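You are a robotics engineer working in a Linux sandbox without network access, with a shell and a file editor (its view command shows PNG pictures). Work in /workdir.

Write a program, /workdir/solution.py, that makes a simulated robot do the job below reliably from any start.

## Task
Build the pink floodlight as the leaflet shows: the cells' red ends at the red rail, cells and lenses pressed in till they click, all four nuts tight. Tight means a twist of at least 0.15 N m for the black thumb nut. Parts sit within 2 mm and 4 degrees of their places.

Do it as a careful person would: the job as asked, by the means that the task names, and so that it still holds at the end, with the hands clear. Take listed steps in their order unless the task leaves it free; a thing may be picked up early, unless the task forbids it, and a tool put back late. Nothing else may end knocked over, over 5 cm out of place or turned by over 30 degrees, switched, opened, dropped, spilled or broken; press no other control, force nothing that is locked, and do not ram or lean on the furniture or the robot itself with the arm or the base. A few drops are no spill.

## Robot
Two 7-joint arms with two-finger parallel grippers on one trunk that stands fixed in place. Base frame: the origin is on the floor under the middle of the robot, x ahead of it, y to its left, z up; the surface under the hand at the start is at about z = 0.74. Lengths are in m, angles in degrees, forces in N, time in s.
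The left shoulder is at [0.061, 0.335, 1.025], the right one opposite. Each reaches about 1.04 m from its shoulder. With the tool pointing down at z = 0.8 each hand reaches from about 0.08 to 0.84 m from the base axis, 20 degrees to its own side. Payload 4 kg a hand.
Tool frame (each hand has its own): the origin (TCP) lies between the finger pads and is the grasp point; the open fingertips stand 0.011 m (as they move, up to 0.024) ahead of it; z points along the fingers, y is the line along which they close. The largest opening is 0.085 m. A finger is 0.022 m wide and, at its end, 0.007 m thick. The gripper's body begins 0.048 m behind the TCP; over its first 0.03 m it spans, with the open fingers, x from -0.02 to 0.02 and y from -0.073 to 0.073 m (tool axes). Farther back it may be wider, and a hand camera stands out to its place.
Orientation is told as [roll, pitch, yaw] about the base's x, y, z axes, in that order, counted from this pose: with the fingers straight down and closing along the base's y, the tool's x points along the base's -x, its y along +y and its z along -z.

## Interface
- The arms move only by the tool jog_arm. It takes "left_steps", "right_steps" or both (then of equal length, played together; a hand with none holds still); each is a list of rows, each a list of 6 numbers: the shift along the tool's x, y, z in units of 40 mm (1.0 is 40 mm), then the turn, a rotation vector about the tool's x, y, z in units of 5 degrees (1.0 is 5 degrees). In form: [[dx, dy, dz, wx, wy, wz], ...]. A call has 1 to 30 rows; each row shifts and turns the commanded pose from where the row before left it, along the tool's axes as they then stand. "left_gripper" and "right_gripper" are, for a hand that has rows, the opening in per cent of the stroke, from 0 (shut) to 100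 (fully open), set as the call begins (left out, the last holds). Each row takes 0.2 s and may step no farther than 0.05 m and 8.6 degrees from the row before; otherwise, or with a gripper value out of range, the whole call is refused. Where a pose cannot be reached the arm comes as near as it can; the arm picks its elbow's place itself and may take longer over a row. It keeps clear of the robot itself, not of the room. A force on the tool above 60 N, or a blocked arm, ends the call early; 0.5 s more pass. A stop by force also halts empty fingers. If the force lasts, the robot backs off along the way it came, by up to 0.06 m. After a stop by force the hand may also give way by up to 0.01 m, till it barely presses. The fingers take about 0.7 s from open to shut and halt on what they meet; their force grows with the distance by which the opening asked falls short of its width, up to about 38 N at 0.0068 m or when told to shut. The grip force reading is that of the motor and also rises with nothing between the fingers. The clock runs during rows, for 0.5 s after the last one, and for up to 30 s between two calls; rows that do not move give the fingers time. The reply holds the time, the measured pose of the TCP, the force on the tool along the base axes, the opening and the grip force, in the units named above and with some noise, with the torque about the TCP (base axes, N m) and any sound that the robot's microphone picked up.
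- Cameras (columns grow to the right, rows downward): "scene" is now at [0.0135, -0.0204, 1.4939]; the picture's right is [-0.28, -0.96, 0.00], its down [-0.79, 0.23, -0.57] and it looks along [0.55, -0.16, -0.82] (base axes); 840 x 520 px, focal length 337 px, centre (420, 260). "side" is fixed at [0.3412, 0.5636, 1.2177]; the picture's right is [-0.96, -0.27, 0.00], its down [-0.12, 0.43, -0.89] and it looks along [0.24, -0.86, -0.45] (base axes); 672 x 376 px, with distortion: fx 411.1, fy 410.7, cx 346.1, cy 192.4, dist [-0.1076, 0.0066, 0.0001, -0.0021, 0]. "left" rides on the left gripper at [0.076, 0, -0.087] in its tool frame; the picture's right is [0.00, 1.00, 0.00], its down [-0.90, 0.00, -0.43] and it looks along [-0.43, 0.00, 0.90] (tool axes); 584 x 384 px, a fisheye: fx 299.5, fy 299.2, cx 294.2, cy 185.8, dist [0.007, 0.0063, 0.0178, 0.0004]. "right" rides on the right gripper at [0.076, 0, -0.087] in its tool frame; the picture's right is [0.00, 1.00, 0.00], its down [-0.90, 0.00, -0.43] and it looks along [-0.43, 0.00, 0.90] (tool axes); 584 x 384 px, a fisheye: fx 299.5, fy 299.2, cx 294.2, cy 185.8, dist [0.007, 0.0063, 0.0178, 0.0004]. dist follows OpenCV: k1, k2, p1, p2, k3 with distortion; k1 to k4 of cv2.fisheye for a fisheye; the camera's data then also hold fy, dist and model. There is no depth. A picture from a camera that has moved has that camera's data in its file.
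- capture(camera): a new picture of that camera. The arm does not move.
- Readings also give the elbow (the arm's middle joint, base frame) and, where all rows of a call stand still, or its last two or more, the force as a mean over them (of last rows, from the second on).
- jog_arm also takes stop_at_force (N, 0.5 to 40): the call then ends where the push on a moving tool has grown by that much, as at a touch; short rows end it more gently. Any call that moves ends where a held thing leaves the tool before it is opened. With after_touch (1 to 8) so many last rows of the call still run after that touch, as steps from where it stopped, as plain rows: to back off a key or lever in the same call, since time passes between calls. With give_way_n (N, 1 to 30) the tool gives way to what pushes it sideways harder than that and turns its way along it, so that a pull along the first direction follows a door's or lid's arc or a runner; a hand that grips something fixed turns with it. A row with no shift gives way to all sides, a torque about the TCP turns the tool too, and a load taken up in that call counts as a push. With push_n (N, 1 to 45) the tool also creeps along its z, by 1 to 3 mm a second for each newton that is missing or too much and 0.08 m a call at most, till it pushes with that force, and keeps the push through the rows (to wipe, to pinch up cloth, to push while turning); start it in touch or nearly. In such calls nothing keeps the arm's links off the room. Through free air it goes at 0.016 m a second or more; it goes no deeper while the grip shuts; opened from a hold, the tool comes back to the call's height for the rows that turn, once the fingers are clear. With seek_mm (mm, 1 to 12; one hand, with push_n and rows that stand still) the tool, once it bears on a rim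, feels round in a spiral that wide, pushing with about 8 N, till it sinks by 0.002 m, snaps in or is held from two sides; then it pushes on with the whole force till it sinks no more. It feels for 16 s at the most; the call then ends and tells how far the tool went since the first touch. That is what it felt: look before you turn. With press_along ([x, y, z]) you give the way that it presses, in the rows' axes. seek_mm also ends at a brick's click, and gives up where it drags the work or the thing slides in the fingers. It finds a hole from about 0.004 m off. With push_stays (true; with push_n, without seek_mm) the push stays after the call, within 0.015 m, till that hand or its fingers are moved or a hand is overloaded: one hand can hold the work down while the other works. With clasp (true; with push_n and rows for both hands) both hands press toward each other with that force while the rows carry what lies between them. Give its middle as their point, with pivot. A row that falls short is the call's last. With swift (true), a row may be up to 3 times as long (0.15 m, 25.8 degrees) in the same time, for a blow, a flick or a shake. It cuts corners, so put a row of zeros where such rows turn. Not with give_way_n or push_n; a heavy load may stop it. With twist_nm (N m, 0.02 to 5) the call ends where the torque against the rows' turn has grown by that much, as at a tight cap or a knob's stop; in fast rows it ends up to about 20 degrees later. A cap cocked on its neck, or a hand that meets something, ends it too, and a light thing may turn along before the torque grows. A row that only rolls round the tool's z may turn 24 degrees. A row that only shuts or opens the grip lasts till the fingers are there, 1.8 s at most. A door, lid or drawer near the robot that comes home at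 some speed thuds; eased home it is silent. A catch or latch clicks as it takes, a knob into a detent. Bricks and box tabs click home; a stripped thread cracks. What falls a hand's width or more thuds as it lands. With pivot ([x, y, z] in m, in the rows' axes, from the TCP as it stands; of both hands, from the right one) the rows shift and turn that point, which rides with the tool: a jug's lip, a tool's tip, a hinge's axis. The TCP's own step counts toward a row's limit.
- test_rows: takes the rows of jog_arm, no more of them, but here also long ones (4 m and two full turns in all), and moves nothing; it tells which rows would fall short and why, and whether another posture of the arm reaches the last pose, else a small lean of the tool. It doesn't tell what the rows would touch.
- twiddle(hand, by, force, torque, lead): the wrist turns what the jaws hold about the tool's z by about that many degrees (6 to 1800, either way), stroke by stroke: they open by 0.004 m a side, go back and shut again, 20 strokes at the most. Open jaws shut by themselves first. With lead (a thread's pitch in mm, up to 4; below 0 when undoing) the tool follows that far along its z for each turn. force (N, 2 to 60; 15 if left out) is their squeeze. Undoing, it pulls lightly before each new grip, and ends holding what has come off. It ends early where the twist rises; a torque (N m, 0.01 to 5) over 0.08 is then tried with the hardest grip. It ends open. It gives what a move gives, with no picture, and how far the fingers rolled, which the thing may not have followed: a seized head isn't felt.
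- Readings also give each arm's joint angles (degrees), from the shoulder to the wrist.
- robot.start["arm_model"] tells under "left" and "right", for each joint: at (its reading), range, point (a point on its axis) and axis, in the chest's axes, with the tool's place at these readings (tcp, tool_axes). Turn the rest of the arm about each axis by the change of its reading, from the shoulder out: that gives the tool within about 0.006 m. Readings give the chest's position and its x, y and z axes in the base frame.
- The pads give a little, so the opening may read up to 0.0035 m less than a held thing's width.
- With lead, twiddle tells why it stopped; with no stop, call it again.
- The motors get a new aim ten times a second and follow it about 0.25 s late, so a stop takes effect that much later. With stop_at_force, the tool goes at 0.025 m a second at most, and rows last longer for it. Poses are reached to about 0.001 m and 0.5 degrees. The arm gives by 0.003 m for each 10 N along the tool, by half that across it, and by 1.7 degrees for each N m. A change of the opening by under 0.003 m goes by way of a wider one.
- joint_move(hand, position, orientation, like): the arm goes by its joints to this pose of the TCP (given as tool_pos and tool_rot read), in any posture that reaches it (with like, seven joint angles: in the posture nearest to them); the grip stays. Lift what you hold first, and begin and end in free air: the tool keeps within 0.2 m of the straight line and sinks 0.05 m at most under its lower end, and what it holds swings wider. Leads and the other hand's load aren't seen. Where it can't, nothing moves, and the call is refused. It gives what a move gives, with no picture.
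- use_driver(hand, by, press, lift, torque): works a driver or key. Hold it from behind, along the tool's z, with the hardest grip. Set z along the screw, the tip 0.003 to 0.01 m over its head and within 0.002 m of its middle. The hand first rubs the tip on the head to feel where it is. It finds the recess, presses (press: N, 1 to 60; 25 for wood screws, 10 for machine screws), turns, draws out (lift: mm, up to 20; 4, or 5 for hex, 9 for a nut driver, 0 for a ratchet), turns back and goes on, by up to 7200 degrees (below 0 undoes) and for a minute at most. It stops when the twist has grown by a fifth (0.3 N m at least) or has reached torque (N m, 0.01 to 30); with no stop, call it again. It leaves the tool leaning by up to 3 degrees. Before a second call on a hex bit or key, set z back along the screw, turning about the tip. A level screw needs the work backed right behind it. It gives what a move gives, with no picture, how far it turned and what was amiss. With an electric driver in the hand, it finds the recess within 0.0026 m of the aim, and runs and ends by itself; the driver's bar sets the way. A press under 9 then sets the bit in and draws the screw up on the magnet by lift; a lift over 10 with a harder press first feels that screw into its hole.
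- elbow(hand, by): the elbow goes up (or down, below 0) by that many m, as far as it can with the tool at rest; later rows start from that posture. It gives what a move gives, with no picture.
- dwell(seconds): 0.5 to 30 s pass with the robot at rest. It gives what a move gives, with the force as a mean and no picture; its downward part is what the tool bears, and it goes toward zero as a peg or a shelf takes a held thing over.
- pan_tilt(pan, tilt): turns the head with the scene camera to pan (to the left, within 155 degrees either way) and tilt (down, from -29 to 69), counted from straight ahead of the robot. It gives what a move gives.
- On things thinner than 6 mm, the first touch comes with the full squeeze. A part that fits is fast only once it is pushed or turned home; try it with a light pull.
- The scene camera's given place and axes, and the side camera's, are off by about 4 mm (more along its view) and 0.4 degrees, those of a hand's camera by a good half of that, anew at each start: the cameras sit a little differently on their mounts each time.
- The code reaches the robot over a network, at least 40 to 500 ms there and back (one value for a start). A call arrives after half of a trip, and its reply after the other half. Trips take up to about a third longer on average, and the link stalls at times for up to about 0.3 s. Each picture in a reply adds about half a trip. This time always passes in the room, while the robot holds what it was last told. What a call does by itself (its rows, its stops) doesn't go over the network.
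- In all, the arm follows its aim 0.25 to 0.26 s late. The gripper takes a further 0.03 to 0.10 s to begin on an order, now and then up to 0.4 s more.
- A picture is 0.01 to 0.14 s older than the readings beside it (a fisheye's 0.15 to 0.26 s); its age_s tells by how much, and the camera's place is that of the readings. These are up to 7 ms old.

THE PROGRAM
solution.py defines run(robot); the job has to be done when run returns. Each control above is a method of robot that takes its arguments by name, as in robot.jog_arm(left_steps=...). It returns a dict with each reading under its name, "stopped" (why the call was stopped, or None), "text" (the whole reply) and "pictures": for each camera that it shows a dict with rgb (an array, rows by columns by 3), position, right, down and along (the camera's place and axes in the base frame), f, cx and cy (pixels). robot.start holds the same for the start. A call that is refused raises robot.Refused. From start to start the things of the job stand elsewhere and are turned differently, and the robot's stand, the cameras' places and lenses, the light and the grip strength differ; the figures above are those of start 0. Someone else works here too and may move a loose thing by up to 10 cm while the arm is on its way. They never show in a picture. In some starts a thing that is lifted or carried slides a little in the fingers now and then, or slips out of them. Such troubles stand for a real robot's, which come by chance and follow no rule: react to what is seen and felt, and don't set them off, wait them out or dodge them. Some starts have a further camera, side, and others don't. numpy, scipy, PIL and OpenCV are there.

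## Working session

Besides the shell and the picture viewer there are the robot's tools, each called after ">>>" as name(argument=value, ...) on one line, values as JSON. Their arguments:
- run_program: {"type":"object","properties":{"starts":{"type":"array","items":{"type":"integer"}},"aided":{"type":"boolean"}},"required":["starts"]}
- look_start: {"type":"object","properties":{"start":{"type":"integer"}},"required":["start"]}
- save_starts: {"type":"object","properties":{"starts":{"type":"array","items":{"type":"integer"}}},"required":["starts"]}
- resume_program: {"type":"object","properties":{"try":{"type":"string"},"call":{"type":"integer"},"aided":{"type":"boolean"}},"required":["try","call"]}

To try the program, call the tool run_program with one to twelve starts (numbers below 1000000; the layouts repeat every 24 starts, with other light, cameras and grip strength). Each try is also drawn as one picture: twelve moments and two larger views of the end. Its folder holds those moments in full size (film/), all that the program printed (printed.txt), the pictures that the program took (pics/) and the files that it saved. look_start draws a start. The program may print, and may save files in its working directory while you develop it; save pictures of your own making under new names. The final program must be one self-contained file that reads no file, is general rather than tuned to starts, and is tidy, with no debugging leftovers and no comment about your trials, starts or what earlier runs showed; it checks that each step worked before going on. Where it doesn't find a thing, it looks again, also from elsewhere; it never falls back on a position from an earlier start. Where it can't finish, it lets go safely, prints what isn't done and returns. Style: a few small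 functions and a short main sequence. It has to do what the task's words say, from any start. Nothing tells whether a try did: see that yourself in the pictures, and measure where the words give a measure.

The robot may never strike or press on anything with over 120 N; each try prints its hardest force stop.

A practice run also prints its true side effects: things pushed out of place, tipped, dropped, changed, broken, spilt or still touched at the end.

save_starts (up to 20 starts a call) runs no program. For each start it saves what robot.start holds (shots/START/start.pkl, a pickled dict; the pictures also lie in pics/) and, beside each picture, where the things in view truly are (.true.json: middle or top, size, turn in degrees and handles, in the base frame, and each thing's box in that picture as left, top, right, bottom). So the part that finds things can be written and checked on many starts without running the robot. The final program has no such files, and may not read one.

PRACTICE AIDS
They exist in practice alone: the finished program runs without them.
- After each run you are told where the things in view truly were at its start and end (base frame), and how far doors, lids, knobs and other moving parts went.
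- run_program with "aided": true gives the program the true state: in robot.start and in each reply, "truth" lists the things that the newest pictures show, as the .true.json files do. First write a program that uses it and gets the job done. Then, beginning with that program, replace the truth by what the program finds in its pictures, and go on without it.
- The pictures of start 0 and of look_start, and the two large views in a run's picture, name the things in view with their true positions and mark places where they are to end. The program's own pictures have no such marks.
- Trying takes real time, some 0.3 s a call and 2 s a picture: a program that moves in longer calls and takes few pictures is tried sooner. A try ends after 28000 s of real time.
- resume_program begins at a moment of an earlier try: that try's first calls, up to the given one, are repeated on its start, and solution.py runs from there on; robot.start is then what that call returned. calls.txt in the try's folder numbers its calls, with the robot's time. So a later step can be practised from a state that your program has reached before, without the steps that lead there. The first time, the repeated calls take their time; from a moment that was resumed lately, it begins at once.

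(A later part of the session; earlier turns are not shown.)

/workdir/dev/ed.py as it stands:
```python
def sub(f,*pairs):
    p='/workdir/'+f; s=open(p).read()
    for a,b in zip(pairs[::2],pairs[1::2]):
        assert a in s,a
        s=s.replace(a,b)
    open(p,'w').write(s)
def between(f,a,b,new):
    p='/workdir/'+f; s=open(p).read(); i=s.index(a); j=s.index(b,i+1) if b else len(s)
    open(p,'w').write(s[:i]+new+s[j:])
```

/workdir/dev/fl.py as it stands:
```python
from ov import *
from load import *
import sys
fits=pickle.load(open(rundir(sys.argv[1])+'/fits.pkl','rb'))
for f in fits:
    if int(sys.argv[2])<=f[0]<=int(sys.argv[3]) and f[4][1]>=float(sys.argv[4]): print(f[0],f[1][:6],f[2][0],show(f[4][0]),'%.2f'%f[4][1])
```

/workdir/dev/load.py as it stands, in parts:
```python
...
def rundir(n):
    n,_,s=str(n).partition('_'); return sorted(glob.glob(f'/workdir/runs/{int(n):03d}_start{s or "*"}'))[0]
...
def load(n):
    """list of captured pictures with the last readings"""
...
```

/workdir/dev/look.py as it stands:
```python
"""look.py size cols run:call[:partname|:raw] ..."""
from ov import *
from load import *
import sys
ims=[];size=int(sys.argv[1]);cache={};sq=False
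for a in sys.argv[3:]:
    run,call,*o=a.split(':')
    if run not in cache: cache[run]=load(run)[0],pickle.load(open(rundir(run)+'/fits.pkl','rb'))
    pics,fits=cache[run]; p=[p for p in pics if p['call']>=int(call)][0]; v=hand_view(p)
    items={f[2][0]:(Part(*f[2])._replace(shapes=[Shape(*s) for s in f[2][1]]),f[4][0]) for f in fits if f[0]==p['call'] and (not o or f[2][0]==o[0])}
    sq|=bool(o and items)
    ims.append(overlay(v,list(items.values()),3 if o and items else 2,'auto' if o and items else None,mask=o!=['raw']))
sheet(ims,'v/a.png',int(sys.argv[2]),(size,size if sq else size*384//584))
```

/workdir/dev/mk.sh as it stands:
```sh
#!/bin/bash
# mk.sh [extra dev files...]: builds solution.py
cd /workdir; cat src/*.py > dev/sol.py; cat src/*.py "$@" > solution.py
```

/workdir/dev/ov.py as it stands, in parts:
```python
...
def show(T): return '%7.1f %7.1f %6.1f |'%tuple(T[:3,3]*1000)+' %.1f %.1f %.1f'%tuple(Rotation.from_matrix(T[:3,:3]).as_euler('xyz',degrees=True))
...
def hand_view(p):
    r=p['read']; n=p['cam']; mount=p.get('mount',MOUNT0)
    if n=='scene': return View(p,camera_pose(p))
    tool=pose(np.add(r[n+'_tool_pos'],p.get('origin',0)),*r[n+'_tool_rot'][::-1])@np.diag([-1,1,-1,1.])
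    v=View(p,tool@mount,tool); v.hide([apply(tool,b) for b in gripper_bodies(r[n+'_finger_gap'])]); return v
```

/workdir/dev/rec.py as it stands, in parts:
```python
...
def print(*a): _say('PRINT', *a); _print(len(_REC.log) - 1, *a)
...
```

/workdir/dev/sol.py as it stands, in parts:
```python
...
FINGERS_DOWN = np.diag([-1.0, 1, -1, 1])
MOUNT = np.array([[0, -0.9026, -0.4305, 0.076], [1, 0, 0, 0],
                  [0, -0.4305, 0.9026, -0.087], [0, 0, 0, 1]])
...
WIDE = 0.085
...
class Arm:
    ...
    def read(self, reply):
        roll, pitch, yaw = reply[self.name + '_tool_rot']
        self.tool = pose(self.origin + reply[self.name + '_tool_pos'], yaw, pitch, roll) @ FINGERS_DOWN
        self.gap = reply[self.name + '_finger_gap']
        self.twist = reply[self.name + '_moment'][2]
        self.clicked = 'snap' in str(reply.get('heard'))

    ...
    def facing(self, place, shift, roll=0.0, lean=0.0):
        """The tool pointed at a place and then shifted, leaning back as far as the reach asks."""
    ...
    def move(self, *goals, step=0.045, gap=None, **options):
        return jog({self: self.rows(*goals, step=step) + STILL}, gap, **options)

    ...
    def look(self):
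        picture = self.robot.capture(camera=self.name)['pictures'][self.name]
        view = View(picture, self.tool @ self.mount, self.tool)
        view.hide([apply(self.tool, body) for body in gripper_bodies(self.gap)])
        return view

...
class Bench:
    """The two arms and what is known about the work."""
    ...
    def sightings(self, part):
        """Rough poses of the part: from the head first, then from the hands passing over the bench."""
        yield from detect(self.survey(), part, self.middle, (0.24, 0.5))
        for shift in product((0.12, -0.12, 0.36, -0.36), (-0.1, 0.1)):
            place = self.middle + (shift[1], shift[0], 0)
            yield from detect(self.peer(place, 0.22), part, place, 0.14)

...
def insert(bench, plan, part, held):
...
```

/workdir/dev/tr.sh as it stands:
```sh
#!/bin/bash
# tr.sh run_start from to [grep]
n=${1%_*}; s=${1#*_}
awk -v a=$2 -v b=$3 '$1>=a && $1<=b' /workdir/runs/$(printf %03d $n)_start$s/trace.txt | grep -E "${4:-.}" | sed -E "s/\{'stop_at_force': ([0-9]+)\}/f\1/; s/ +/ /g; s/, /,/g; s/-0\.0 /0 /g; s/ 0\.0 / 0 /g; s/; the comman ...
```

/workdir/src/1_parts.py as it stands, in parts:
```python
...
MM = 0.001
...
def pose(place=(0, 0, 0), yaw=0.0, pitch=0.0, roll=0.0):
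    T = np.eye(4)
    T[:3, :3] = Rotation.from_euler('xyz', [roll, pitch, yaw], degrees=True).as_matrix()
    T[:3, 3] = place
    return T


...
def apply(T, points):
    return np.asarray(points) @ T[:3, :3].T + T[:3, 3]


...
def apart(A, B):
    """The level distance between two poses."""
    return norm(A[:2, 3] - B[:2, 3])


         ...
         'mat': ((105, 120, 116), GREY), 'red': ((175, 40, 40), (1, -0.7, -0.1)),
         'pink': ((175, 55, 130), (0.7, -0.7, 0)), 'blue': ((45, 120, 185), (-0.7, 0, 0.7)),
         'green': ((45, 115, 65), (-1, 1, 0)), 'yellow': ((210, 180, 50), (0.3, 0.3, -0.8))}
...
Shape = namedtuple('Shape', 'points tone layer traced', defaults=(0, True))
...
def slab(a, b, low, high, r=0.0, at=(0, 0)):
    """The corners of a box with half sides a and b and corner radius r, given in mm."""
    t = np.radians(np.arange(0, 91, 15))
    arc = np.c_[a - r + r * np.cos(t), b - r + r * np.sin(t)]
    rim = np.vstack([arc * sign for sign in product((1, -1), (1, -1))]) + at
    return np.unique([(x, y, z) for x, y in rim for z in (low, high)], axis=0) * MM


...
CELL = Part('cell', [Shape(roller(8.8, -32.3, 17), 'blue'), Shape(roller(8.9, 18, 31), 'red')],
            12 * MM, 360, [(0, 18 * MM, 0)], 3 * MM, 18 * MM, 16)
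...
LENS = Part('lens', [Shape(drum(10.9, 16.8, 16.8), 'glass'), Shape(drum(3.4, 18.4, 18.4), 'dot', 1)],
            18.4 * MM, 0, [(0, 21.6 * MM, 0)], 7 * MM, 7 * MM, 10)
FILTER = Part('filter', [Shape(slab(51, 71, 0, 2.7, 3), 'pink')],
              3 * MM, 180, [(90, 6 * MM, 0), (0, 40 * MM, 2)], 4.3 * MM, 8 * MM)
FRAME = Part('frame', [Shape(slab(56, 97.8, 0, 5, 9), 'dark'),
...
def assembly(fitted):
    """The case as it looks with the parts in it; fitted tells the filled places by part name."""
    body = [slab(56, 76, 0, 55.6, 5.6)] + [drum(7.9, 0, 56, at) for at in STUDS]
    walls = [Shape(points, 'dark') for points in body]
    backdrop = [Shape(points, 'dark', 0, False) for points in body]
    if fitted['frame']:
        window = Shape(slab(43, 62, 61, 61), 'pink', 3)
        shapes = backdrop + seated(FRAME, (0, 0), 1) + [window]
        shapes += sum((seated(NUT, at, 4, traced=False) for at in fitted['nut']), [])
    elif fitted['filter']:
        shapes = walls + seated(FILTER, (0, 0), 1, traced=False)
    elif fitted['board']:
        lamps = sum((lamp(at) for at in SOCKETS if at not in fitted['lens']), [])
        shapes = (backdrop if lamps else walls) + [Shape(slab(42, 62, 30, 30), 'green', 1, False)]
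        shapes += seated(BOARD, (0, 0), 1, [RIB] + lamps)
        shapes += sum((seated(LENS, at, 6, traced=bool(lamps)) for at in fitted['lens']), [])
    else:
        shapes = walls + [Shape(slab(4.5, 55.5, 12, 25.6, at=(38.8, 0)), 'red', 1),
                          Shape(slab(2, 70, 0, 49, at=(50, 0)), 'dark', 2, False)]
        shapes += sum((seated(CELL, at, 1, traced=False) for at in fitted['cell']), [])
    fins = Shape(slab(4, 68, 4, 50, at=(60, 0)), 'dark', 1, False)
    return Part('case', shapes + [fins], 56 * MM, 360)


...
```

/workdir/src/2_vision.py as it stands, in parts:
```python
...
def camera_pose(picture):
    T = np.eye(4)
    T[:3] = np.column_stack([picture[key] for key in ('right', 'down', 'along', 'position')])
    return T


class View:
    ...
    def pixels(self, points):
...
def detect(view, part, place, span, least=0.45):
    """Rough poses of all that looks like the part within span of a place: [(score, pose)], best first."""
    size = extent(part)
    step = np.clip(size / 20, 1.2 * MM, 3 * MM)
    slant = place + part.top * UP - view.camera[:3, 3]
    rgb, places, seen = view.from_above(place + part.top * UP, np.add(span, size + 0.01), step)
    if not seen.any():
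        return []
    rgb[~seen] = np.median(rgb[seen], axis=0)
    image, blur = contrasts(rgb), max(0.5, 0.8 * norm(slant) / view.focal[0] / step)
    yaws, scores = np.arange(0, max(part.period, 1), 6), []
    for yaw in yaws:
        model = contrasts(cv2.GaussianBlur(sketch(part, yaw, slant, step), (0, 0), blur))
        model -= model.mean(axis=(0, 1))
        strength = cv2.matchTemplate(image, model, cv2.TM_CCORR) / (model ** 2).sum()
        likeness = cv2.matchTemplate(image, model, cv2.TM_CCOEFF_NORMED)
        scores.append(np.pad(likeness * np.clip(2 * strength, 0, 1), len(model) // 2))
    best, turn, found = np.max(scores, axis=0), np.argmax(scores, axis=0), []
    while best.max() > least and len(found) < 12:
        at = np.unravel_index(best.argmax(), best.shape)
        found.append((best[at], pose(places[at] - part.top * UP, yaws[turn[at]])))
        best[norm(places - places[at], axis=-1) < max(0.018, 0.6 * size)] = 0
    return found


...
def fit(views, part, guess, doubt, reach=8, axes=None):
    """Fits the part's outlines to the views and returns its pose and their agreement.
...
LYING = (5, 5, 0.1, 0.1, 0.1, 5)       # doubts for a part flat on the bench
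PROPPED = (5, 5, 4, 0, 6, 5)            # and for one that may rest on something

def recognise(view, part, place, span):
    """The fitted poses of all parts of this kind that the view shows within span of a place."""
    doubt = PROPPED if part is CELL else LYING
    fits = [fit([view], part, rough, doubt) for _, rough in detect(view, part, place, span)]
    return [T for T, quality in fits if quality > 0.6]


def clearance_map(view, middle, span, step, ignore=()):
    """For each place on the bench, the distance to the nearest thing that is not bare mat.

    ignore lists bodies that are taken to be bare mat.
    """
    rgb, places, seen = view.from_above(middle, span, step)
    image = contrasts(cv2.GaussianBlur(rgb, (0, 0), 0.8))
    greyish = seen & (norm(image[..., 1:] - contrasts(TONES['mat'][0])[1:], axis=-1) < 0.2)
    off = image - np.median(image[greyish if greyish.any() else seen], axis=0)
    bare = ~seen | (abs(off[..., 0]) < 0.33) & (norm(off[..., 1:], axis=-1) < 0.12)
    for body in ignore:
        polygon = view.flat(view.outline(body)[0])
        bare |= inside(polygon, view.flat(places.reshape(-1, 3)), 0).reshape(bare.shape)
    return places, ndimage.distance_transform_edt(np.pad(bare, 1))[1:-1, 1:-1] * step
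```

View /workdir/start0/pics/000_scene.png

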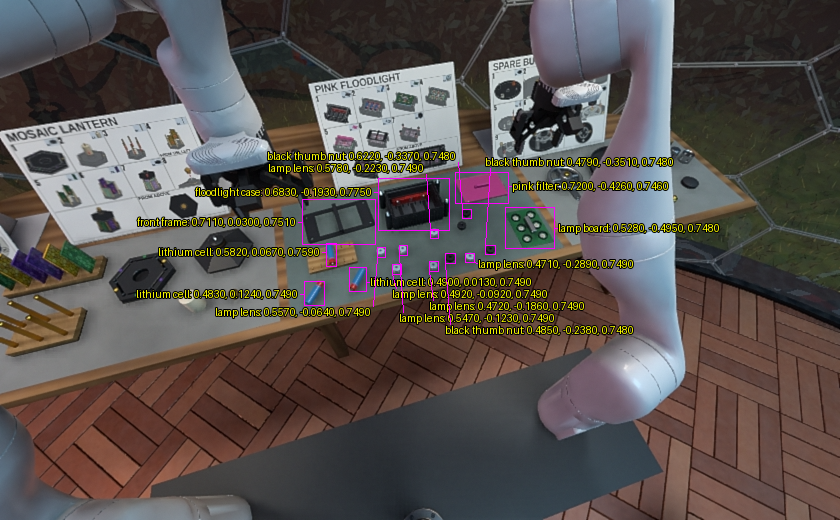

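```bash
cd /workdir && dev/tr.sh 13_5 0 140 | cut -c1-200 | head -70; cat runs/013_start5/printed.txt | head -30
```

```text
 15 CAL left [0. 0. 0.2] -2.1 1.4 1.8 | 0 -0.1 0.0
 28 CAL right [-0.2 -0.4 -0.2] -2.1 -0.2 2.3 | -0.1 -0.1 0.2
 76 fit track case 753.7 -123.3 740.0 | 0 -0.1 -0.4 q 0.62 d [-0.2 0.4 0. ] TRUE 754 -123 740 y0 t0
 82 fit examine cell 567.5 185.3 742.0 | 0 -0.3 89.0 q 0.88 d [-0. 0.8 2.2] TRUE 568 185 740 y89 t0
 87 jog r t 167.8 f5 [0.5683,0.1827,0.7702] [0.2,9.2,-91.1] F [0.3,-0.1,0.5] M 0.03 g 0.0297 
 88 TAKE cell right cost 0.9 gap 0.0181 real 225
 90 fit regard cell 752.2 -161.6 833.9 | -5.7 -1.4 -0.5 q 0.96 d [ 0.7 -0.1 -0.2] TRUE 751 -160 830 y0 t6
 90 fit track case 754.1 -123.8 740.1 | 0 0 -0.3 q 0.93 d [ 0.4 -0.4 0.1] TRUE 754 -123 740 y0 t0
 92 fit regard cell 752.3 -164.3 766.8 | -5.9 0.4 -0.5 q 0.96 d [-0.1 0.1 -0.1] TRUE 751 -163 762 y0 t7
 92 fit track case 753.7 -123.4 739.8 | -0.1 0 -0.2 q 0.77 d [-0.4 0.3 -0.2] TRUE 754 -123 740 y0 t0
 96 jog r t 179.8 f4 [0.7517,-0.1584,0.7844] [6.1,8.1,-179.2] F [-0.3,0.1,0.5] M -0.03 g 0.0181 STOP
 97 jog r t 182.9 f16 [0.7517,-0.1584,0.7785] [5.8,8.2,-179.3] F [-0.1,0.0,0.9] M -0.01 g 0.0181 STOP heard: snap
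 97 lower True 2.1
101 fit track case 753.4 -122.7 740.0 | 0 0 -0.2 q 0.58 d [-0.3 0.8 0. ] TRUE 754 -123 740 y0 t0
101 fit check_seated cell 752.9 -160.4 748.0 | 0 0 -0.4 q 1.00 d [-0.3 0.3 0. ] TRUE 754 -161 747 y0 t6
107 fit examine cell 565.2 91.7 741.2 | 0 0.1 -119.5 q 0.89 d [2. 3.3 7.6] TRUE 565 92 739 y61 t170
112 jog r t 205.8 f5 [0.5643,0.0923,0.7686] [0.0,-0.1,-119.8] F [-0.5,0.6,-0.8] M -0.01 g 0.0298 
113 TAKE cell right cost 0.2 gap 0.0178 real 288
115 jog r t 212.9 f4 [0.5544,0.072,0.7691] [0.2,0.0,-59.8] F [-0.1,-0.4,1.3] M 0 g 0.0178 STOP
123 fit examine cell 555.9 73.5 738.9 | 0 -0.7 -60.0 q 0.81 d [ 0.6 -0.9 1.9] TRUE 556 73 737 y120 t157
128 jog r t 234.9 f5 [0.5546,0.0775,0.7667] [0.1,6.7,120.4] F [-0.2,-0.8,0.1] M 0.01 g 0.03 
129 TAKE cell right cost 0.9 gap 0.0182 real 327
131 fit regard cell 753.2 -84.3 836.5 | 5.9 0 -0.5 q 0.95 d [0.8 0. 0.4] TRUE 753 -85 834 y-180 t164
131 fit track case 752.9 -123.3 740.0 | 0 0 -0.3 q 0.95 d [-0.5 -0.6 0. ] TRUE 754 -123 740 y0 t0
133 fit regard cell 752.5 -85.8 768.6 | 5.9 1.1 -0.4 q 0.95 d [ 0.1 -0.1 0.5] TRUE 753 -86 766 y-180 t164
133 fit track case 752.8 -124.1 739.8 | 0.1 0 -0.3 q 0.80 d [-0. -0.8 -0.2] TRUE 754 -123 740 y0 t0
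137 jog r t 247.2 f4 [0.749,-0.087,0.7809] [-5.9,7.4,178.9] F [0.9,-0.5,0.6] M -0.03 g 0.0182 STOP
138 jog r t 250.2 f16 [0.7488,-0.087,0.7753] [-6.1,7.5,179.0] F [-1.0,-0.1,0.9] M -0.02 g 0.0182 STOP heard: snap
138 lower True 0.7
396 no lens was found within reach; trying again
457 no lens was found within reach; trying again
516 no lens was found within reach; trying again
577 no lens was found within reach; trying again
638 no lens was found within reach; trying again
643 Traceback (most recent call last):
  File "solution.py", line 1019, in run
    try: _run(_REC)
         ~~~~^^^^^^
  File "solution.py", line 957, in run
    install(bench, part, at)
    ~~~~~~~^^^^^^^^^^^^^^^^^
  File "solution.py", line 876, in install
    raise Failed(f'a {part.name} could not be fitted')
<run_path>.Failed: a lens could not be fitted

real 1326 cpu 54
```

```bash
cd /workdir && python dev/look.py 300 4 13_5:107:cell 13_5:131:cell 13_5:90:cell 13_5:82:cell; dev/fl.py 2>/dev/null; python dev/fl.py 13_5 100 125 0.3; python dev/fl.py 13_2 30 140 0.0 | grep cell | head -40
```

```text
101 track case   753.4  -122.7  740.0 | 0.0 -0.0 -0.2 0.58
101 check_ cell   752.9  -160.4  748.0 | -0.0 0.0 -0.4 1.00
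105 recogn cell   565.2    89.9  738.3 | 0.0 1.4 -119.1 0.94
105 recogn cell   571.8   101.8  738.6 | -0.0 -1.5 61.0 0.50
107 recogn cell   563.2    88.4  733.6 | 0.0 3.3 -119.5 0.92
107 examin cell   565.2    91.7  741.2 | 0.0 0.1 -119.5 0.89
121 recogn cell   556.4    74.1  737.0 | 0.0 -2.7 -60.9 0.83
121 recogn cell   547.6    88.0  738.6 | -0.0 -0.3 120.1 0.47
123 recogn cell   555.3    74.5  737.0 | -0.0 -4.3 -59.8 0.90
123 examin cell   555.9    73.5  738.9 | 0.0 -0.7 -60.0 0.81
38 recogn cell   522.7   299.7  740.6 | 0.1 3.2 68.9 1.00
38 recogn cell   517.6   284.2  739.4 | -0.1 -7.6 -112.5 0.50
40 recogn cell   522.6   300.3  741.6 | -0.0 1.5 70.0 0.95
40 examin cell   522.6   300.3  741.6 | -0.0 0.2 70.0 0.94
48 regard cell   731.4   -63.5  832.8 | -6.0 -5.3 10.5 0.75
50 regard cell   727.0   -58.3  767.7 | -6.2 0.6 10.5 0.81
59 check_ cell   731.2   -61.4  748.0 | -0.0 0.0 10.3 1.00
63 recogn cell   612.4   230.0  742.3 | 0.2 7.1 -176.6 0.89
63 recogn cell   626.4   230.3  743.0 | -0.3 -8.9 4.1 0.58
65 recogn cell   611.8   234.1  741.9 | -0.0 7.3 179.4 0.94
65 examin cell   615.3   233.8  747.6 | -0.0 8.5 179.4 0.58
67 recogn cell   616.2   189.7  745.2 | -0.0 2.9 -1.0 0.93
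67 recogn cell   616.6   232.8  745.2 | 0.0 1.3 -179.9 0.94
67 recogn cell   629.9   232.7  744.5 | -0.0 -0.5 0.2 0.50
67 recogn cell   600.7   189.0  743.3 | 0.0 -1.6 179.4 0.47
69 recogn cell   617.4   193.0  746.3 | 0.0 0.6 0.1 0.97
69 examin cell   618.2   192.7  754.0 | -0.0 0.2 0.0 0.87
77 regard cell   721.0    15.3  830.2 | 6.3 -2.3 10.2 0.83
79 regard cell   716.8    13.6  769.6 | 5.6 0.8 10.2 0.96
88 check_ cell   718.6    11.8  748.0 | 0.0 0.0 10.3 0.96
92 recogn cell   611.3   230.1  741.8 | 0.2 6.9 -177.2 0.84
92 recogn cell   624.3   230.3  742.3 | -0.6 -12.4 5.3 0.51
94 recogn cell   611.6   234.2  741.5 | -0.0 6.2 179.8 0.91
94 examin cell   615.7   234.1  748.7 | 0.0 9.0 180.0 0.62
102 regard cell   727.1   -23.1  835.0 | -0.1 0.6 10.7 0.69
104 regard cell   726.0   -26.1  771.0 | -0.2 -2.2 10.4 0.60
110 regard cell   726.8   -25.7  769.0 | -0.1 0.9 10.2 0.63
116 regard cell   725.3   -24.3  769.2 | -0.1 -0.0 10.7 0.61
122 regard cell   725.9   -26.0  768.4 | -0.1 0.2 10.7 0.54
128 regard cell   725.5   -26.1  768.8 | 0.0 -0.7 10.2 0.61
132 regard cell   725.6   -24.7  768.7 | -0.3 0.2 10.3 0.64
```

View /workdir/v/a.png

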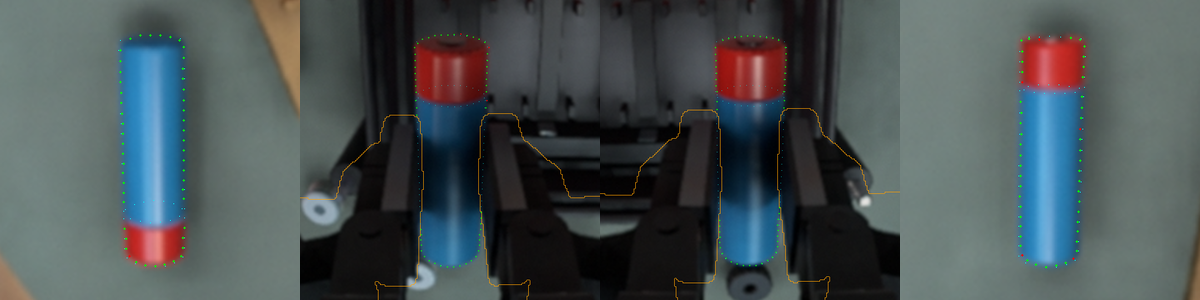

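```bash
cd /workdir && python dev/fl.py 13_5 140 190 0.3 | grep cell; python dev/fl.py 13_4 30 170 0.3 | grep cell | grep -v regard
```

```text
142 check_ cell   753.3   -84.7  748.0 | -0.0 0.0 -0.2 1.00
146 recogn cell   643.7   137.7  742.6 | 0.1 4.2 175.7 0.91
146 recogn cell   659.0   137.1  745.4 | -0.0 -2.2 -4.9 0.50
148 recogn cell   643.7   140.3  742.2 | 0.0 4.8 174.3 0.96
148 recogn cell   652.0   133.8  735.6 | -0.4 -8.9 -18.8 0.32
148 examin cell   648.1   139.9  750.2 | 0.0 1.1 174.4 0.96
162 recogn cell   554.3    70.8  739.6 | -0.0 0.0 59.7 1.00
162 recogn cell   546.5    56.7  738.2 | 0.0 -3.0 -121.3 0.50
164 recogn cell   554.1    69.9  737.9 | 0.0 -2.5 59.7 0.87
164 examin cell   554.4    70.4  738.7 | 0.0 0.1 59.7 0.95
172 regard cell   754.5  -124.8  831.5 | 0.0 -0.0 -0.4 0.98
174 regard cell   751.5  -122.2  771.3 | -0.0 0.7 -0.8 0.91
181 check_ cell   754.1  -121.0  748.0 | 0.0 0.0 -0.1 0.97
38 recogn cell   544.5   246.4  736.9 | -0.0 4.2 -84.9 1.00
38 recogn cell   543.2   261.4  737.9 | 0.0 0.1 93.5 0.50
40 recogn cell   543.2   245.0  738.9 | -0.0 0.3 -86.5 0.93
40 examin cell   543.2   244.7  740.6 | -0.0 -0.3 -86.5 0.87
59 check_ cell   758.7   -20.0  748.0 | -0.0 0.0 -0.0 1.00
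63 recogn cell   563.1   337.8  738.7 | -0.0 -1.2 144.3 0.96
63 recogn cell   575.9   327.7  740.5 | -0.2 -4.3 -37.6 0.48
65 recogn cell   562.5   337.4  739.8 | 0.0 -0.2 143.7 0.96
65 examin cell   562.4   337.6  740.5 | 0.0 0.2 143.7 0.96
90 check_ cell   762.8    57.4  748.0 | 0.0 0.0 0.1 0.95
94 recogn cell   655.8   271.7  748.6 | -0.0 -1.2 20.9 1.00
94 recogn cell   641.7   264.6  743.1 | -0.0 -4.6 -161.3 0.50
96 recogn cell   655.2   271.9  747.7 | -0.0 -0.1 20.5 0.96
96 examin cell   655.6   272.1  749.7 | -0.0 0.4 20.4 0.98
115 check_ cell   767.5    16.5  748.0 | 0.0 -0.0 -0.4 0.99
```

```bash
cd /workdir && python dev/look.py 400 3 13_5:181:raw 13_4:115:raw 13_2:102:raw 13_2:94 13_2:88:raw 13_2:104; dev/tr.sh 13_4 38 120 'regard|TAKE' | cut -c1-150; dev/tr.sh 13_2 92 135 | cut -c1-170
```

```text
 46 TAKE cell left cost 2.2 gap 0.0182 real 129
 48 fit regard cell 754.9 -21.1 829.2 | -5.6 -0.7 -0.1 q 0.90 d [ 0.4 -0.1 0.4] TRUE 755 -20 827 y0 t8
 50 fit regard cell 751.7 -21.2 771.9 | -6.2 -3.3 0.7 q 0.83 d [-2.1 -0. -1.1] TRUE 754 -20 770 y0 t8
 71 TAKE cell left cost 3.5 gap 0.0179 real 193
 73 fit regard cell 757.9 58.2 830.1 | 6.2 -4.4 0.1 q 0.71 d [-1.2 0. -0.8] TRUE 759 58 828 y-178 t107
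 75 fit regard cell 758.0 54.2 769.3 | 5.8 -1.3 -0.1 q 0.64 d [-1.3 0.1 -0.5] TRUE 761 53 765 y168 t107
 81 fit regard cell 756.8 58.2 768.1 | 5.8 -0.3 0.1 q 0.63 d [-0.1 0.1 -0.3] TRUE 760 57 764 y165 t107
102 TAKE cell left cost 2.4 gap 0.0178 real 265
104 fit regard cell 760.7 23.6 829.3 | -0.2 -0.3 -0.8 q 0.90 d [ 0.4 -0.1 0.6] TRUE 761 24 829 y-1 t0
106 fit regard cell 763.6 16.2 770.6 | -0.1 -3.2 -0.7 q 0.83 d [-1.7 0.1 -1.1] TRUE 765 16 771 y-1 t0
 94 fit examine cell 615.7 234.1 748.7 | 0 9.0 180.0 q 0.62 d [ 4.1 -0.1 7.3] TRUE 619 234 750 y-180 t0
 99 jog l t 174.4 f5 [0.6162,0.2339,0.7765] [0.0,-3.1,179.6] F [1.2,-0.5,0.3] M 0.03 g 0.03 
100 TAKE cell left cost 3.3 gap 0.0181 real 260
102 fit regard cell 727.1 -23.1 835.0 | -0.1 0.6 10.7 q 0.69 d [1.6 0.4 0.2] TRUE 721 -24 830 y11 t9
102 fit track case 725.8 -25.3 740.0 | 0 0 10.4 q 0.53 d [0.4 0.3 0. ] TRUE 726 -26 740 y10 t0
104 fit regard cell 726.0 -26.1 771.0 | -0.2 -2.2 10.4 q 0.60 d [-0.1 0. -0. ] TRUE 720 -27 766 y10 t9
104 fit track case 725.7 -25.4 740.1 | 0 0 10.4 q 0.77 d [-0.1 -0.1 0.1] TRUE 726 -26 740 y10 t0
108 jog l t 188.2 f4 [0.7207,-0.0267,0.7946] [0.0,-9.8,10.3] F [0.0,0.3,1.3] M 0 g 0.0181 STOP
108 lower False 19.2
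110 fit regard cell 726.8 -25.7 769.0 | -0.1 0.9 10.2 q 0.63 d [ 0.7 0.1 -0. ] TRUE 720 -27 765 y10 t7
110 fit track case 725.7 -25.5 740.1 | 0 0.0 10.4 q 0.80 d [ 0. -0.1 0.1] TRUE 726 -26 740 y10 t0
114 jog l t 194.2 f4 [0.7193,-0.0272,0.7952] [0.0,-11.1,10.2] F [-0.6,0.3,0.8] M 0.01 g 0.0181 STOP
114 lower False 19.9
116 fit regard cell 725.3 -24.3 769.2 | -0.1 0 10.7 q 0.61 d [ 0.2 0. -0.1] TRUE 718 -26 765 y11 t9
116 fit track case 726.0 -26.0 740.0 | 0 -0.1 10.6 q 0.79 d [ 0.2 -0.5 -0. ] TRUE 726 -26 740 y10 t0
120 jog l t 200.0 f4 [0.72,-0.0274,0.7952] [0.5,-11.2,10.7] F [-0.6,0.0,-0.9] M 0.01 g 0.0181 STOP
120 lower False 19.9
122 fit regard cell 725.9 -26.0 768.4 | -0.1 0.2 10.7 q 0.54 d [ 0.2 -0. -0.1] TRUE 719 -27 764 y11 t8
122 fit track case 725.8 -25.5 740.1 | 0 0 10.5 q 0.72 d [-0.2 0.5 0.1] TRUE 726 -26 740 y10 t0
126 jog l t 205.8 f4 [0.7183,-0.027,0.7953] [0.2,-11.5,10.6] F [-0.3,-0.2,0.3] M -0.02 g 0.0181 STOP
126 lower False 20.0
128 fit regard cell 725.5 -26.1 768.8 | 0 -0.7 10.2 q 0.61 d [-0.1 0.1 -0.1] TRUE 718 -28 764 y10 t9
128 fit track case 725.8 -25.3 740.1 | 0 0 10.4 q 0.79 d [0. 0.2 0.1] TRUE 726 -26 740 y10 t0
130 jog l t 209.7 f4 [0.719,-0.026,0.795] [0.0,-11.1,10.6] F [0.1,-0.3,-0.2] M 0.03 g 0.0181 STOP
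130 lower False 19.5
132 fit regard cell 725.6 -24.7 768.7 | -0.3 0.2 10.3 q 0.64 d [ 0.2 0.1 -0. ] TRUE 718 -26 764 y10 t8
132 fit track case 725.5 -25.6 740.0 | 0 0.0 10.4 q 0.78 d [-0.3 -0.2 0. ] TRUE 726 -26 740 y10 t0
```

View /workdir/v/a.png

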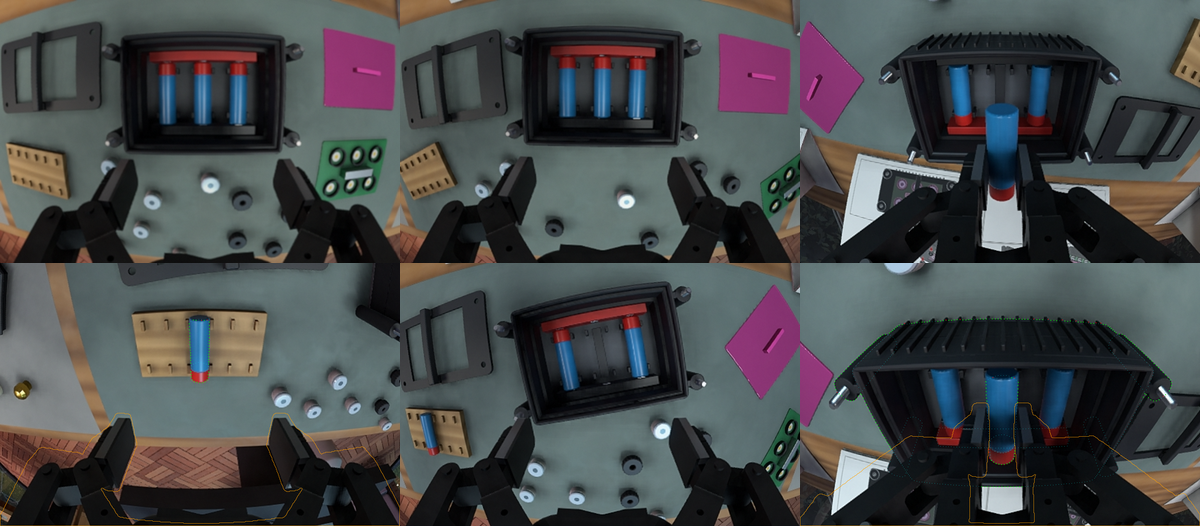

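```bash
cd /workdir; python dev/fl.py 13_5 335 400 0.0 | grep lens | head -20; python dev/look.py 300 4 13_5:345:lens 13_5:347:lens 13_5:349:lens 13_5:351:lens
```

```text
336 check_ lens   735.7   -81.4  770.0 | -0.0 0.0 -0.2 0.96
340 recogn lens   621.3   -57.9  740.0 | -0.0 -0.0 -1.9 0.41
354 recogn lens   620.8   -58.3  740.0 | 0.0 -0.0 0.0 0.41
360 recogn lens   621.4   -57.2  740.0 | 0.0 -0.0 -1.0 0.46
380 recogn lens   662.5  -629.8  740.0 | 0.0 0.0 1.4 0.77
382 recogn lens   666.4  -625.3  740.0 | 0.0 0.0 1.1 0.77
382 examin lens   666.3  -625.2  740.0 | 0.0 0.0 1.7 0.41
386 recogn lens   830.6  -615.1  740.0 | -0.0 -0.0 -1.6 0.72
388 recogn lens   814.2  -621.9  740.0 | 0.0 -0.0 0.3 0.28
394 recogn lens   664.4  -628.7  740.0 | 0.0 0.0 1.5 0.78
396 recogn lens   665.9  -626.5  740.0 | 0.0 0.0 0.8 0.77
396 examin lens   665.9  -626.5  740.0 | 0.0 0.0 1.6 0.43
```

View /workdir/v/a.png

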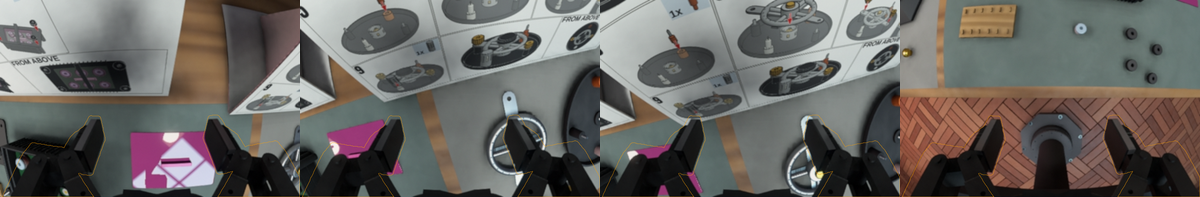

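```bash
cd /workdir && python dev/look.py 300 4 13_5:340:lens 13_5:354:lens 13_5:360:lens 13_5:336:lens; cp v/a.png v/b.png;  python dev/look.py 584 2 13_5:345:raw 13_5:340:raw; python - <<'E'
import sys; sys.path.insert(0,'dev')
from ov import *
from load import *
pics,_=load('13_5')
for c in (340,354,360):
    p=[p for p in pics if p['call']==c][0]; v=hand_view(p); px=v.pixels(np.array([.6213,-.0579,.758])).round().astype(int)
    print(v.rgb[px[1],px[0]-20:px[0]+21:2].astype(int).T)
E
```

```text
[[111 144 165 195 233 244 245 245 245 245 245 245 245 245 247 244 224 150 110 103 101]
 [117 142 164 200 234 238 238 239 239 240 239 239 240 240 240 239 226 162 120 113 113]
 [113 140 169 207 234 236 235 235 235 235 235 235 235 235 235 236 227 163 117 108 108]]
[[108 142 164 190 220 238 239 239 240 240 240 240 241 240 239 239 230 163 103  97  95]
 [112 139 163 197 223 234 234 234 235 235 234 234 234 236 234 233 230 171 114 106 105]
 [109 137 169 206 226 231 230 230 232 230 230 229 230 231 230 230 228 171 110 103 101]]
[[113 151 174 209 239 246 246 245 244 244 246 247 245 244 245 242 205 122 102  99  97]
 [119 151 179 214 237 240 239 239 239 239 240 241 238 238 240 240 211 133 112 109 108]
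 [114 151 186 220 236 235 235 235 235 235 235 236 234 234 235 236 210 131 106 104 104]]
```

View /workdir/v/b.png

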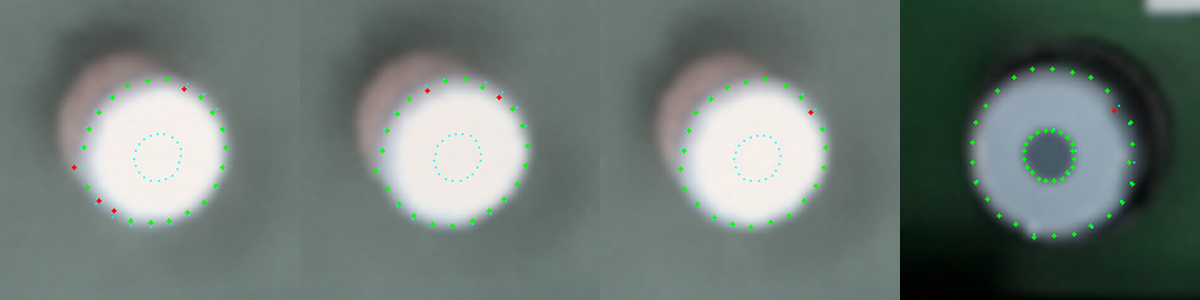

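View /workdir/v/a.png

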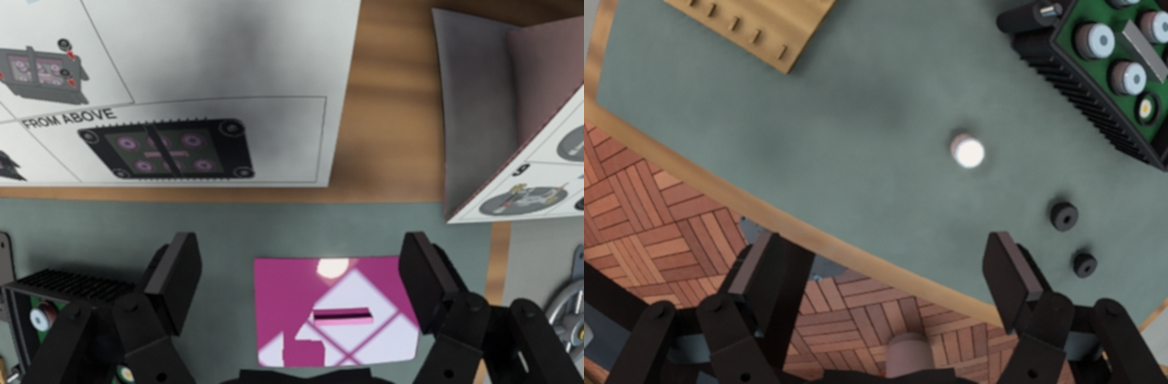

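```bash
cd /workdir/dev && python - <<'E'
from ed import *
sub('src/1_parts.py',
"'pink': ((175, 55, 130), (0.7, -0.7, 0))","'pink': ((175, 55, 130), (0.7, -0.55, 0.1))",
"(0, 40 * MM, 2)], 4.3","(0, 48 * MM, 2)], 4.3",
"""Shape(slab(4.5, 55.5, 12, 25.6, at=(38.8, 0)), 'red', 1),
                          Shape(slab(2, 70, 0, 49, at=(50, 0)), 'dark', 2, False)]""",
"""Shape(slab(4.6, 56.1, 3.6, 23.7, at=(39.5, 0)), 'red', 1),
                          Shape(slab(2, 70, 27, 49, at=(50, 0)), 'dark', 2, False)]""",
"fins = Shape(slab(4, 68, 4, 50, at=(60, 0)), 'dark', 1, False)","fins = Shape(slab(58, 66, 5, 44), 'dark', 0, False)")
sub('src/2_vision.py',
"""    best, turn, found = np.max(scores, axis=0), np.argmax(scores, axis=0), []
""","""    best, turn, found = np.max(scores, axis=0), np.argmax(scores, axis=0), []
    best[(abs(places - place)[..., :2] > span).any(axis=-1)] = 0
""")
between('src/2_vision.py','def recognise','def clearance_map','''def recognise(view, part, place, span):
    """The fitted poses of all parts of this kind that the view shows within span of a place."""
    doubt, found = PROPPED if part is CELL else LYING, []
    fits = [fit([view], part, rough, doubt) for _, rough in detect(view, part, place, span)]
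    for T, quality in sorted(fits, key=lambda result: -result[1]):
        if quality > 0.6 and all(apart(T, other) > 0.017 for other in found):
            found.append(T)
    return found


''')
E
cd .. && dev/mk.sh dev/rec.py && cat > dev/t15.py <<'E'
from ov import *
from load import *
import sys
for run in sys.argv[1:]:
    pics,log=load(run); fits=pickle.load(open(rundir(run)+'/fits.pkl','rb'))
    byc={p['call']:p for p in pics}
    for f in fits:
        if f[1]=='examine' and f[2][0]=='cell':
            vs=[hand_view(byc[f[0]-2]),hand_view(byc[f[0]])]
            tr=min([t for t in byc[f[0]]['truth'] if 'cell' in t['name']],key=lambda t:norm(t['centre']-f[3][:3,3]))
            print(run,f[0],'true',np.array(tr['centre'])*1000,tr['tilt'])
            for reach,doubt in ((4,PROPPED),(8,PROPPED),(10,(8,8,10,0,10,5))):
                T,q=fit(vs,CELL,f[3],doubt,reach); print('     ',reach,apply(T,(0,0,.009))*1000,show(T)[24:],'%.2f'%q)
E
python dev/t15.py 13_2 13_4 13_13 13_23 12_3
```

```text
13_2 40 true [523. 300. 749.] 0
      4 [522.58 300.35 750.6 ]  -0.0 0.2 70.0 0.94
      8 [522.58 300.34 750.57]  -0.0 0.2 70.0 0.94
      10 [522.57 300.32 750.55]  -0.0 0.2 70.0 0.94
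13_2 65 true [619. 234. 759.] 0
      4 [613.93 233.84 756.47]  -0.0 8.5 179.4 0.58
      8 [618.35 233.64 759.04]  0.0 0.9 -179.9 0.96
      10 [618.73 233.69 759.31]  0.0 0.7 -180.0 0.90
13_2 69 true [619. 192. 759.] 0
      4 [618.27 192.75 763.03]  -0.0 0.2 0.0 0.87
      8 [618.35 192.74 763.  ]  -0.0 0.2 0.0 0.85
      10 [618.45 192.75 763.  ]  0.0 0.2 0.1 0.82
13_2 94 true [619. 234. 759.] 0
      4 [614.27 234.07 757.62]  0.0 9.0 180.0 0.62
      8 [618.28 234.02 760.25]  0.0 1.8 -179.7 0.92
      10 [619.03 234.09 760.63]  0.0 1.0 -179.9 0.90
13_2 169 true [620. 234. 759.] 0
      4 [608.4  234.84 743.8 ]  -0.0 3.3 179.9 0.36
      8 [620.   234.32 759.99]  0.0 0.8 -179.9 0.92
      10 [620.18 234.33 760.06]  0.0 0.6 -179.9 0.91
13_2 173 true [620. 234. 759.] 0
      4 [619.74 234.4  760.44]  -0.0 -0.1 179.9 0.91
      8 [619.76 234.4  760.44]  -0.0 -0.0 179.9 0.90
      10 [619.75 234.4  760.46]  -0.0 -0.1 179.9 0.94
13_2 214 true [618. 235. 759.] 0
      4 [613.45 234.85 756.34]  -0.0 7.7 179.6 0.62
      8 [617.83 234.8  758.99]  -0.0 0.5 179.9 0.91
      10 [617.98 234.81 759.12]  -0.0 0.5 179.9 0.90
13_4 40 true [543. 244. 749.] 0
      4 [543.22 244.75 749.57]  -0.0 -0.3 -86.5 0.87
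      8 [543.22 244.77 749.57]  -0.0 -0.3 -86.4 0.89
      10 [543.23 244.75 749.55]  -0.0 -0.3 -86.4 0.89
13_4 65 true [562. 338. 749.] 113
      4 [562.37 337.58 749.52]  0.0 0.2 143.7 0.96
      8 [562.39 337.57 749.5 ]  0.0 0.2 143.7 0.98
      10 [562.38 337.57 749.51]  0.0 0.2 143.7 0.96
13_4 96 true [656. 272. 759.] 0
      4 [655.7  272.1  758.73]  -0.0 0.4 20.4 0.98
      8 [655.67 272.1  758.76]  -0.0 0.2 20.4 0.98
      10 [655.66 272.08 758.73]  -0.0 0.1 20.5 0.98
13_13 40 true [499. 145. 749.] 0
      4 [499.31 145.19 748.57]  0.0 0.3 112.9 0.91
      8 [499.34 145.12 748.56]  0.0 0.2 112.9 0.91
      10 [499.31 145.15 748.58]  0.0 0.3 112.9 0.91
13_13 58 true [495. 150. 749.] 71
      4 [494.49 149.76 750.35]  -0.1 0.0 110.6 0.92
      8 [494.46 149.8  750.38]  -0.1 -0.0 110.7 0.92
      10 [494.45 149.8  750.34]  -0.1 0.2 110.7 0.92
13_13 83 true [522. 308. 749.] 0
      4 [521.74 308.5  750.43]  -0.0 0.0 56.2 0.86
      8 [521.77 308.54 750.39]  -0.0 -0.1 56.2 0.86
      10 [521.76 308.52 750.43]  -0.0 -0.3 56.3 0.87
13_13 108 true [590. 245. 759.] 0
      4 [589.2  244.75 758.68]  -0.0 -0.4 3.4 0.89
      8 [589.17 244.75 758.66]  -0.0 -0.5 3.4 0.89
      10 [589.18 244.76 758.75]  -0.0 -0.6 3.4 0.88
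13_13 140 true [424. 262. 749.] 57
      4 [423.66 262.41 750.53]  0.0 0.3 66.9 0.86
      8 [423.63 262.38 750.59]  0.0 0.0 67.0 0.84
      10 [423.64 262.4  750.63]  0.0 -0.2 67.0 0.84
13_23 40 true [634. 236. 749.] 0
      4 [633.77 235.74 749.22]  0.0 -0.4 117.5 0.95
      8 [633.76 235.75 749.26]  0.0 -0.5 117.5 0.96
      10 [633.77 235.74 749.23]  0.0 -0.5 117.5 0.96
13_23 65 true [545. 162. 759.] 0
      4 [545.46 162.15 758.73]  -0.1 -1.0 -172.2 0.70
      8 [544.86 162.07 758.76]  -0.0 0.4 -172.5 0.76
      10 [545.39 162.14 758.83]  -0.1 -0.5 -172.3 0.76
13_23 88 true [551. 120. 759.] 0
      4 [551.61 120.29 760.89]  0.0 0.4 7.7 0.82
      8 [551.47 120.26 760.96]  0.0 -0.2 7.7 0.73
      10 [551.43 120.25 761.07]  0.0 -0.6 7.7 0.73
12_3 40 true [517. 168. 749.] 0
      4 [516.61 167.49 754.34]  0.2 -4.4 -96.2 0.79
      8 [516.65 167.92 754.26]  0.2 -5.7 -96.2 0.73
      10 [516.65 168.39 755.25]  0.3 -8.8 -96.5 0.70
12_3 78 true [517. 169. 749.] 0
      4 [517.12 169.39 756.82]  -1.4 -10.9 -96.3 0.65
      8 [517.11 169.44 756.42]  -1.4 -10.3 -96.3 0.62
      10 [517.03 168.93 757.98]  -1.4 -11.7 -96.3 0.60
12_3 82 true [606.  54. 755.] 15
      4 [604.45  52.57 762.59]  2.0 4.0 -108.2 0.73
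      8 [604.47  52.7  763.12]  2.0 1.6 -108.5 0.68
      10 [604.35  52.58 764.21]  2.0 -0.4 -108.8 0.64
```

```bash
cd /workdir && cat > dev/t16.py <<'E'
from ov import *
from load import *
import sys
for run in sys.argv[1:]:
    pics,log=load(run)
    for cam in ('left','right'):
        ps=[p for p in pics if p['cam']==cam]; D=[]
        for p in ps:
            r=p['read']; tool=pose(r[cam+'_tool_pos'],*r[cam+'_tool_rot'][::-1])@FINGERS_DOWN
            C=camera_pose(p); E=tool@MOUNT
            D.append(np.r_[(C-E)[:3,3]*1000,Rotation.from_matrix(C[:3,:3]@E[:3,:3].T).as_rotvec(degrees=True)])
        D=np.array(D); m=np.median(D,0); print(run,cam,'median',m,'std',D.std(0),'max',abs(D-m).max(0))
        for p,d in zip(ps,D):
            if run=='13_2' and 60<p['call']<70: print(p['call'],d-m,p['age_s'],np.array(p['position']))
print(log[67][2].keys())
E
python dev/t16.py 13_2 13_4; python dev/look.py 584 2 13_2:67 13_2:69
```

```text
13_2 left median [-0.09 -0.04  1.04  0.03 -0.06 -0.01] std [0.28 0.26 0.3  0.03 0.04 0.04] max [0.63 0.88 1.23 0.07 0.15 0.09]
63 [-0.33  0.27  0.26 -0.02 -0.04  0.07] 0.25 [0.71 0.31 0.93]
65 [-0.42  0.    0.01 -0.03 -0.02  0.07] 0.23 [0.71 0.23 0.93]
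67 [-0.08 -0.17 -0.34  0.05  0.06  0.01] 0.259 [0.67 0.26 0.97]
69 [-0.16 -0.21  0.26 -0.03  0.03 -0.01] 0.23 [0.67 0.19 0.96]
13_2 right median [ 0.53  0.03  0.51  0.04 -0.06 -0.02] std [0.28 0.18 0.21 0.04 0.04 0.04] max [0.77 0.37 0.6  0.07 0.09 0.11]
13_4 left median [-0.4   0.02  1.42 -0.02 -0.04  0.04] std [0.26 0.22 0.28 0.04 0.04 0.04] max [0.81 0.6  0.64 0.09 0.11 0.09]
13_4 right median [-1.29 -0.94  0.59 -0.   -0.03  0.03] std [0.22 0.22 0.3  0.04 0.04 0.04] max [0.6  0.45 1.   0.08 0.09 0.08]
dict_keys(['stopped', 'text', 'time', 'left_tool_pos', 'left_tool_rot', 'left_ft_force', 'left_moment', 'left_finger_gap', 'left_grip_force', 'left_joint angles', 'left_elbow', 'right_tool_pos', 'right_tool_rot', 'right_ft_force', 'right_moment', 'right_finger_gap', 'right_grip_force', 'right_joint angles', 'right_elbow', "left joints allow a turn about the tool's z of", 'chest position', 'chest axes', 'head pan, tilt', 'truth', 'pictures', 'real'])
```

View /workdir/v/a.png

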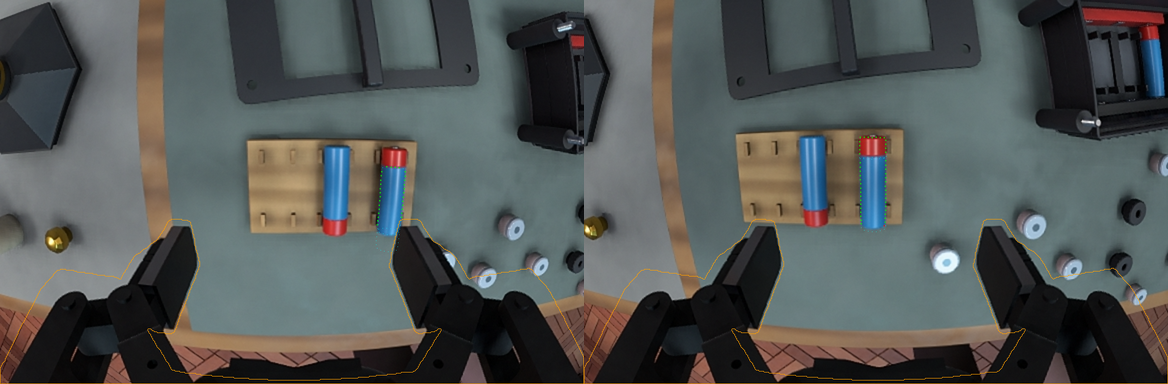

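```bash
cd /workdir && cat > dev/x2.py <<'E'


def run(robot):
    bench = Bench(robot)
    lenses = [T[:3, 3] for _, T in islice(bench.sightings(LENS), 4)]
    place = np.median(lenses, axis=0)
    arm = bench.arms[0]
    for roll, aside in ((0, 0.06), (0, 0.0), (60, 0.06), (60, -0.06), (-40, 0.0)):
        arm.move(arm.facing(place, (0, aside, -0.122), roll, 0), gap=WIDE)
        a = arm.look()
        arm.read(robot.dwell(seconds=1.0))
        b = arm.look()
        A, B = recognise(a, LENS, place, 0.1), recognise(b, LENS, place, 0.1)
        d = [(S - min(B, key=lambda T: apart(S, T)))[:2, 3] * 1000 for S in A]
        print(roll, aside, np.median(d, axis=0).round(2), 'tool moved', ((b.tool - a.tool)[:3, 3] * 1000).round(2))
E
dev/mk.sh dev/x2.py dev/rec.py
```

```text
(no output)
```

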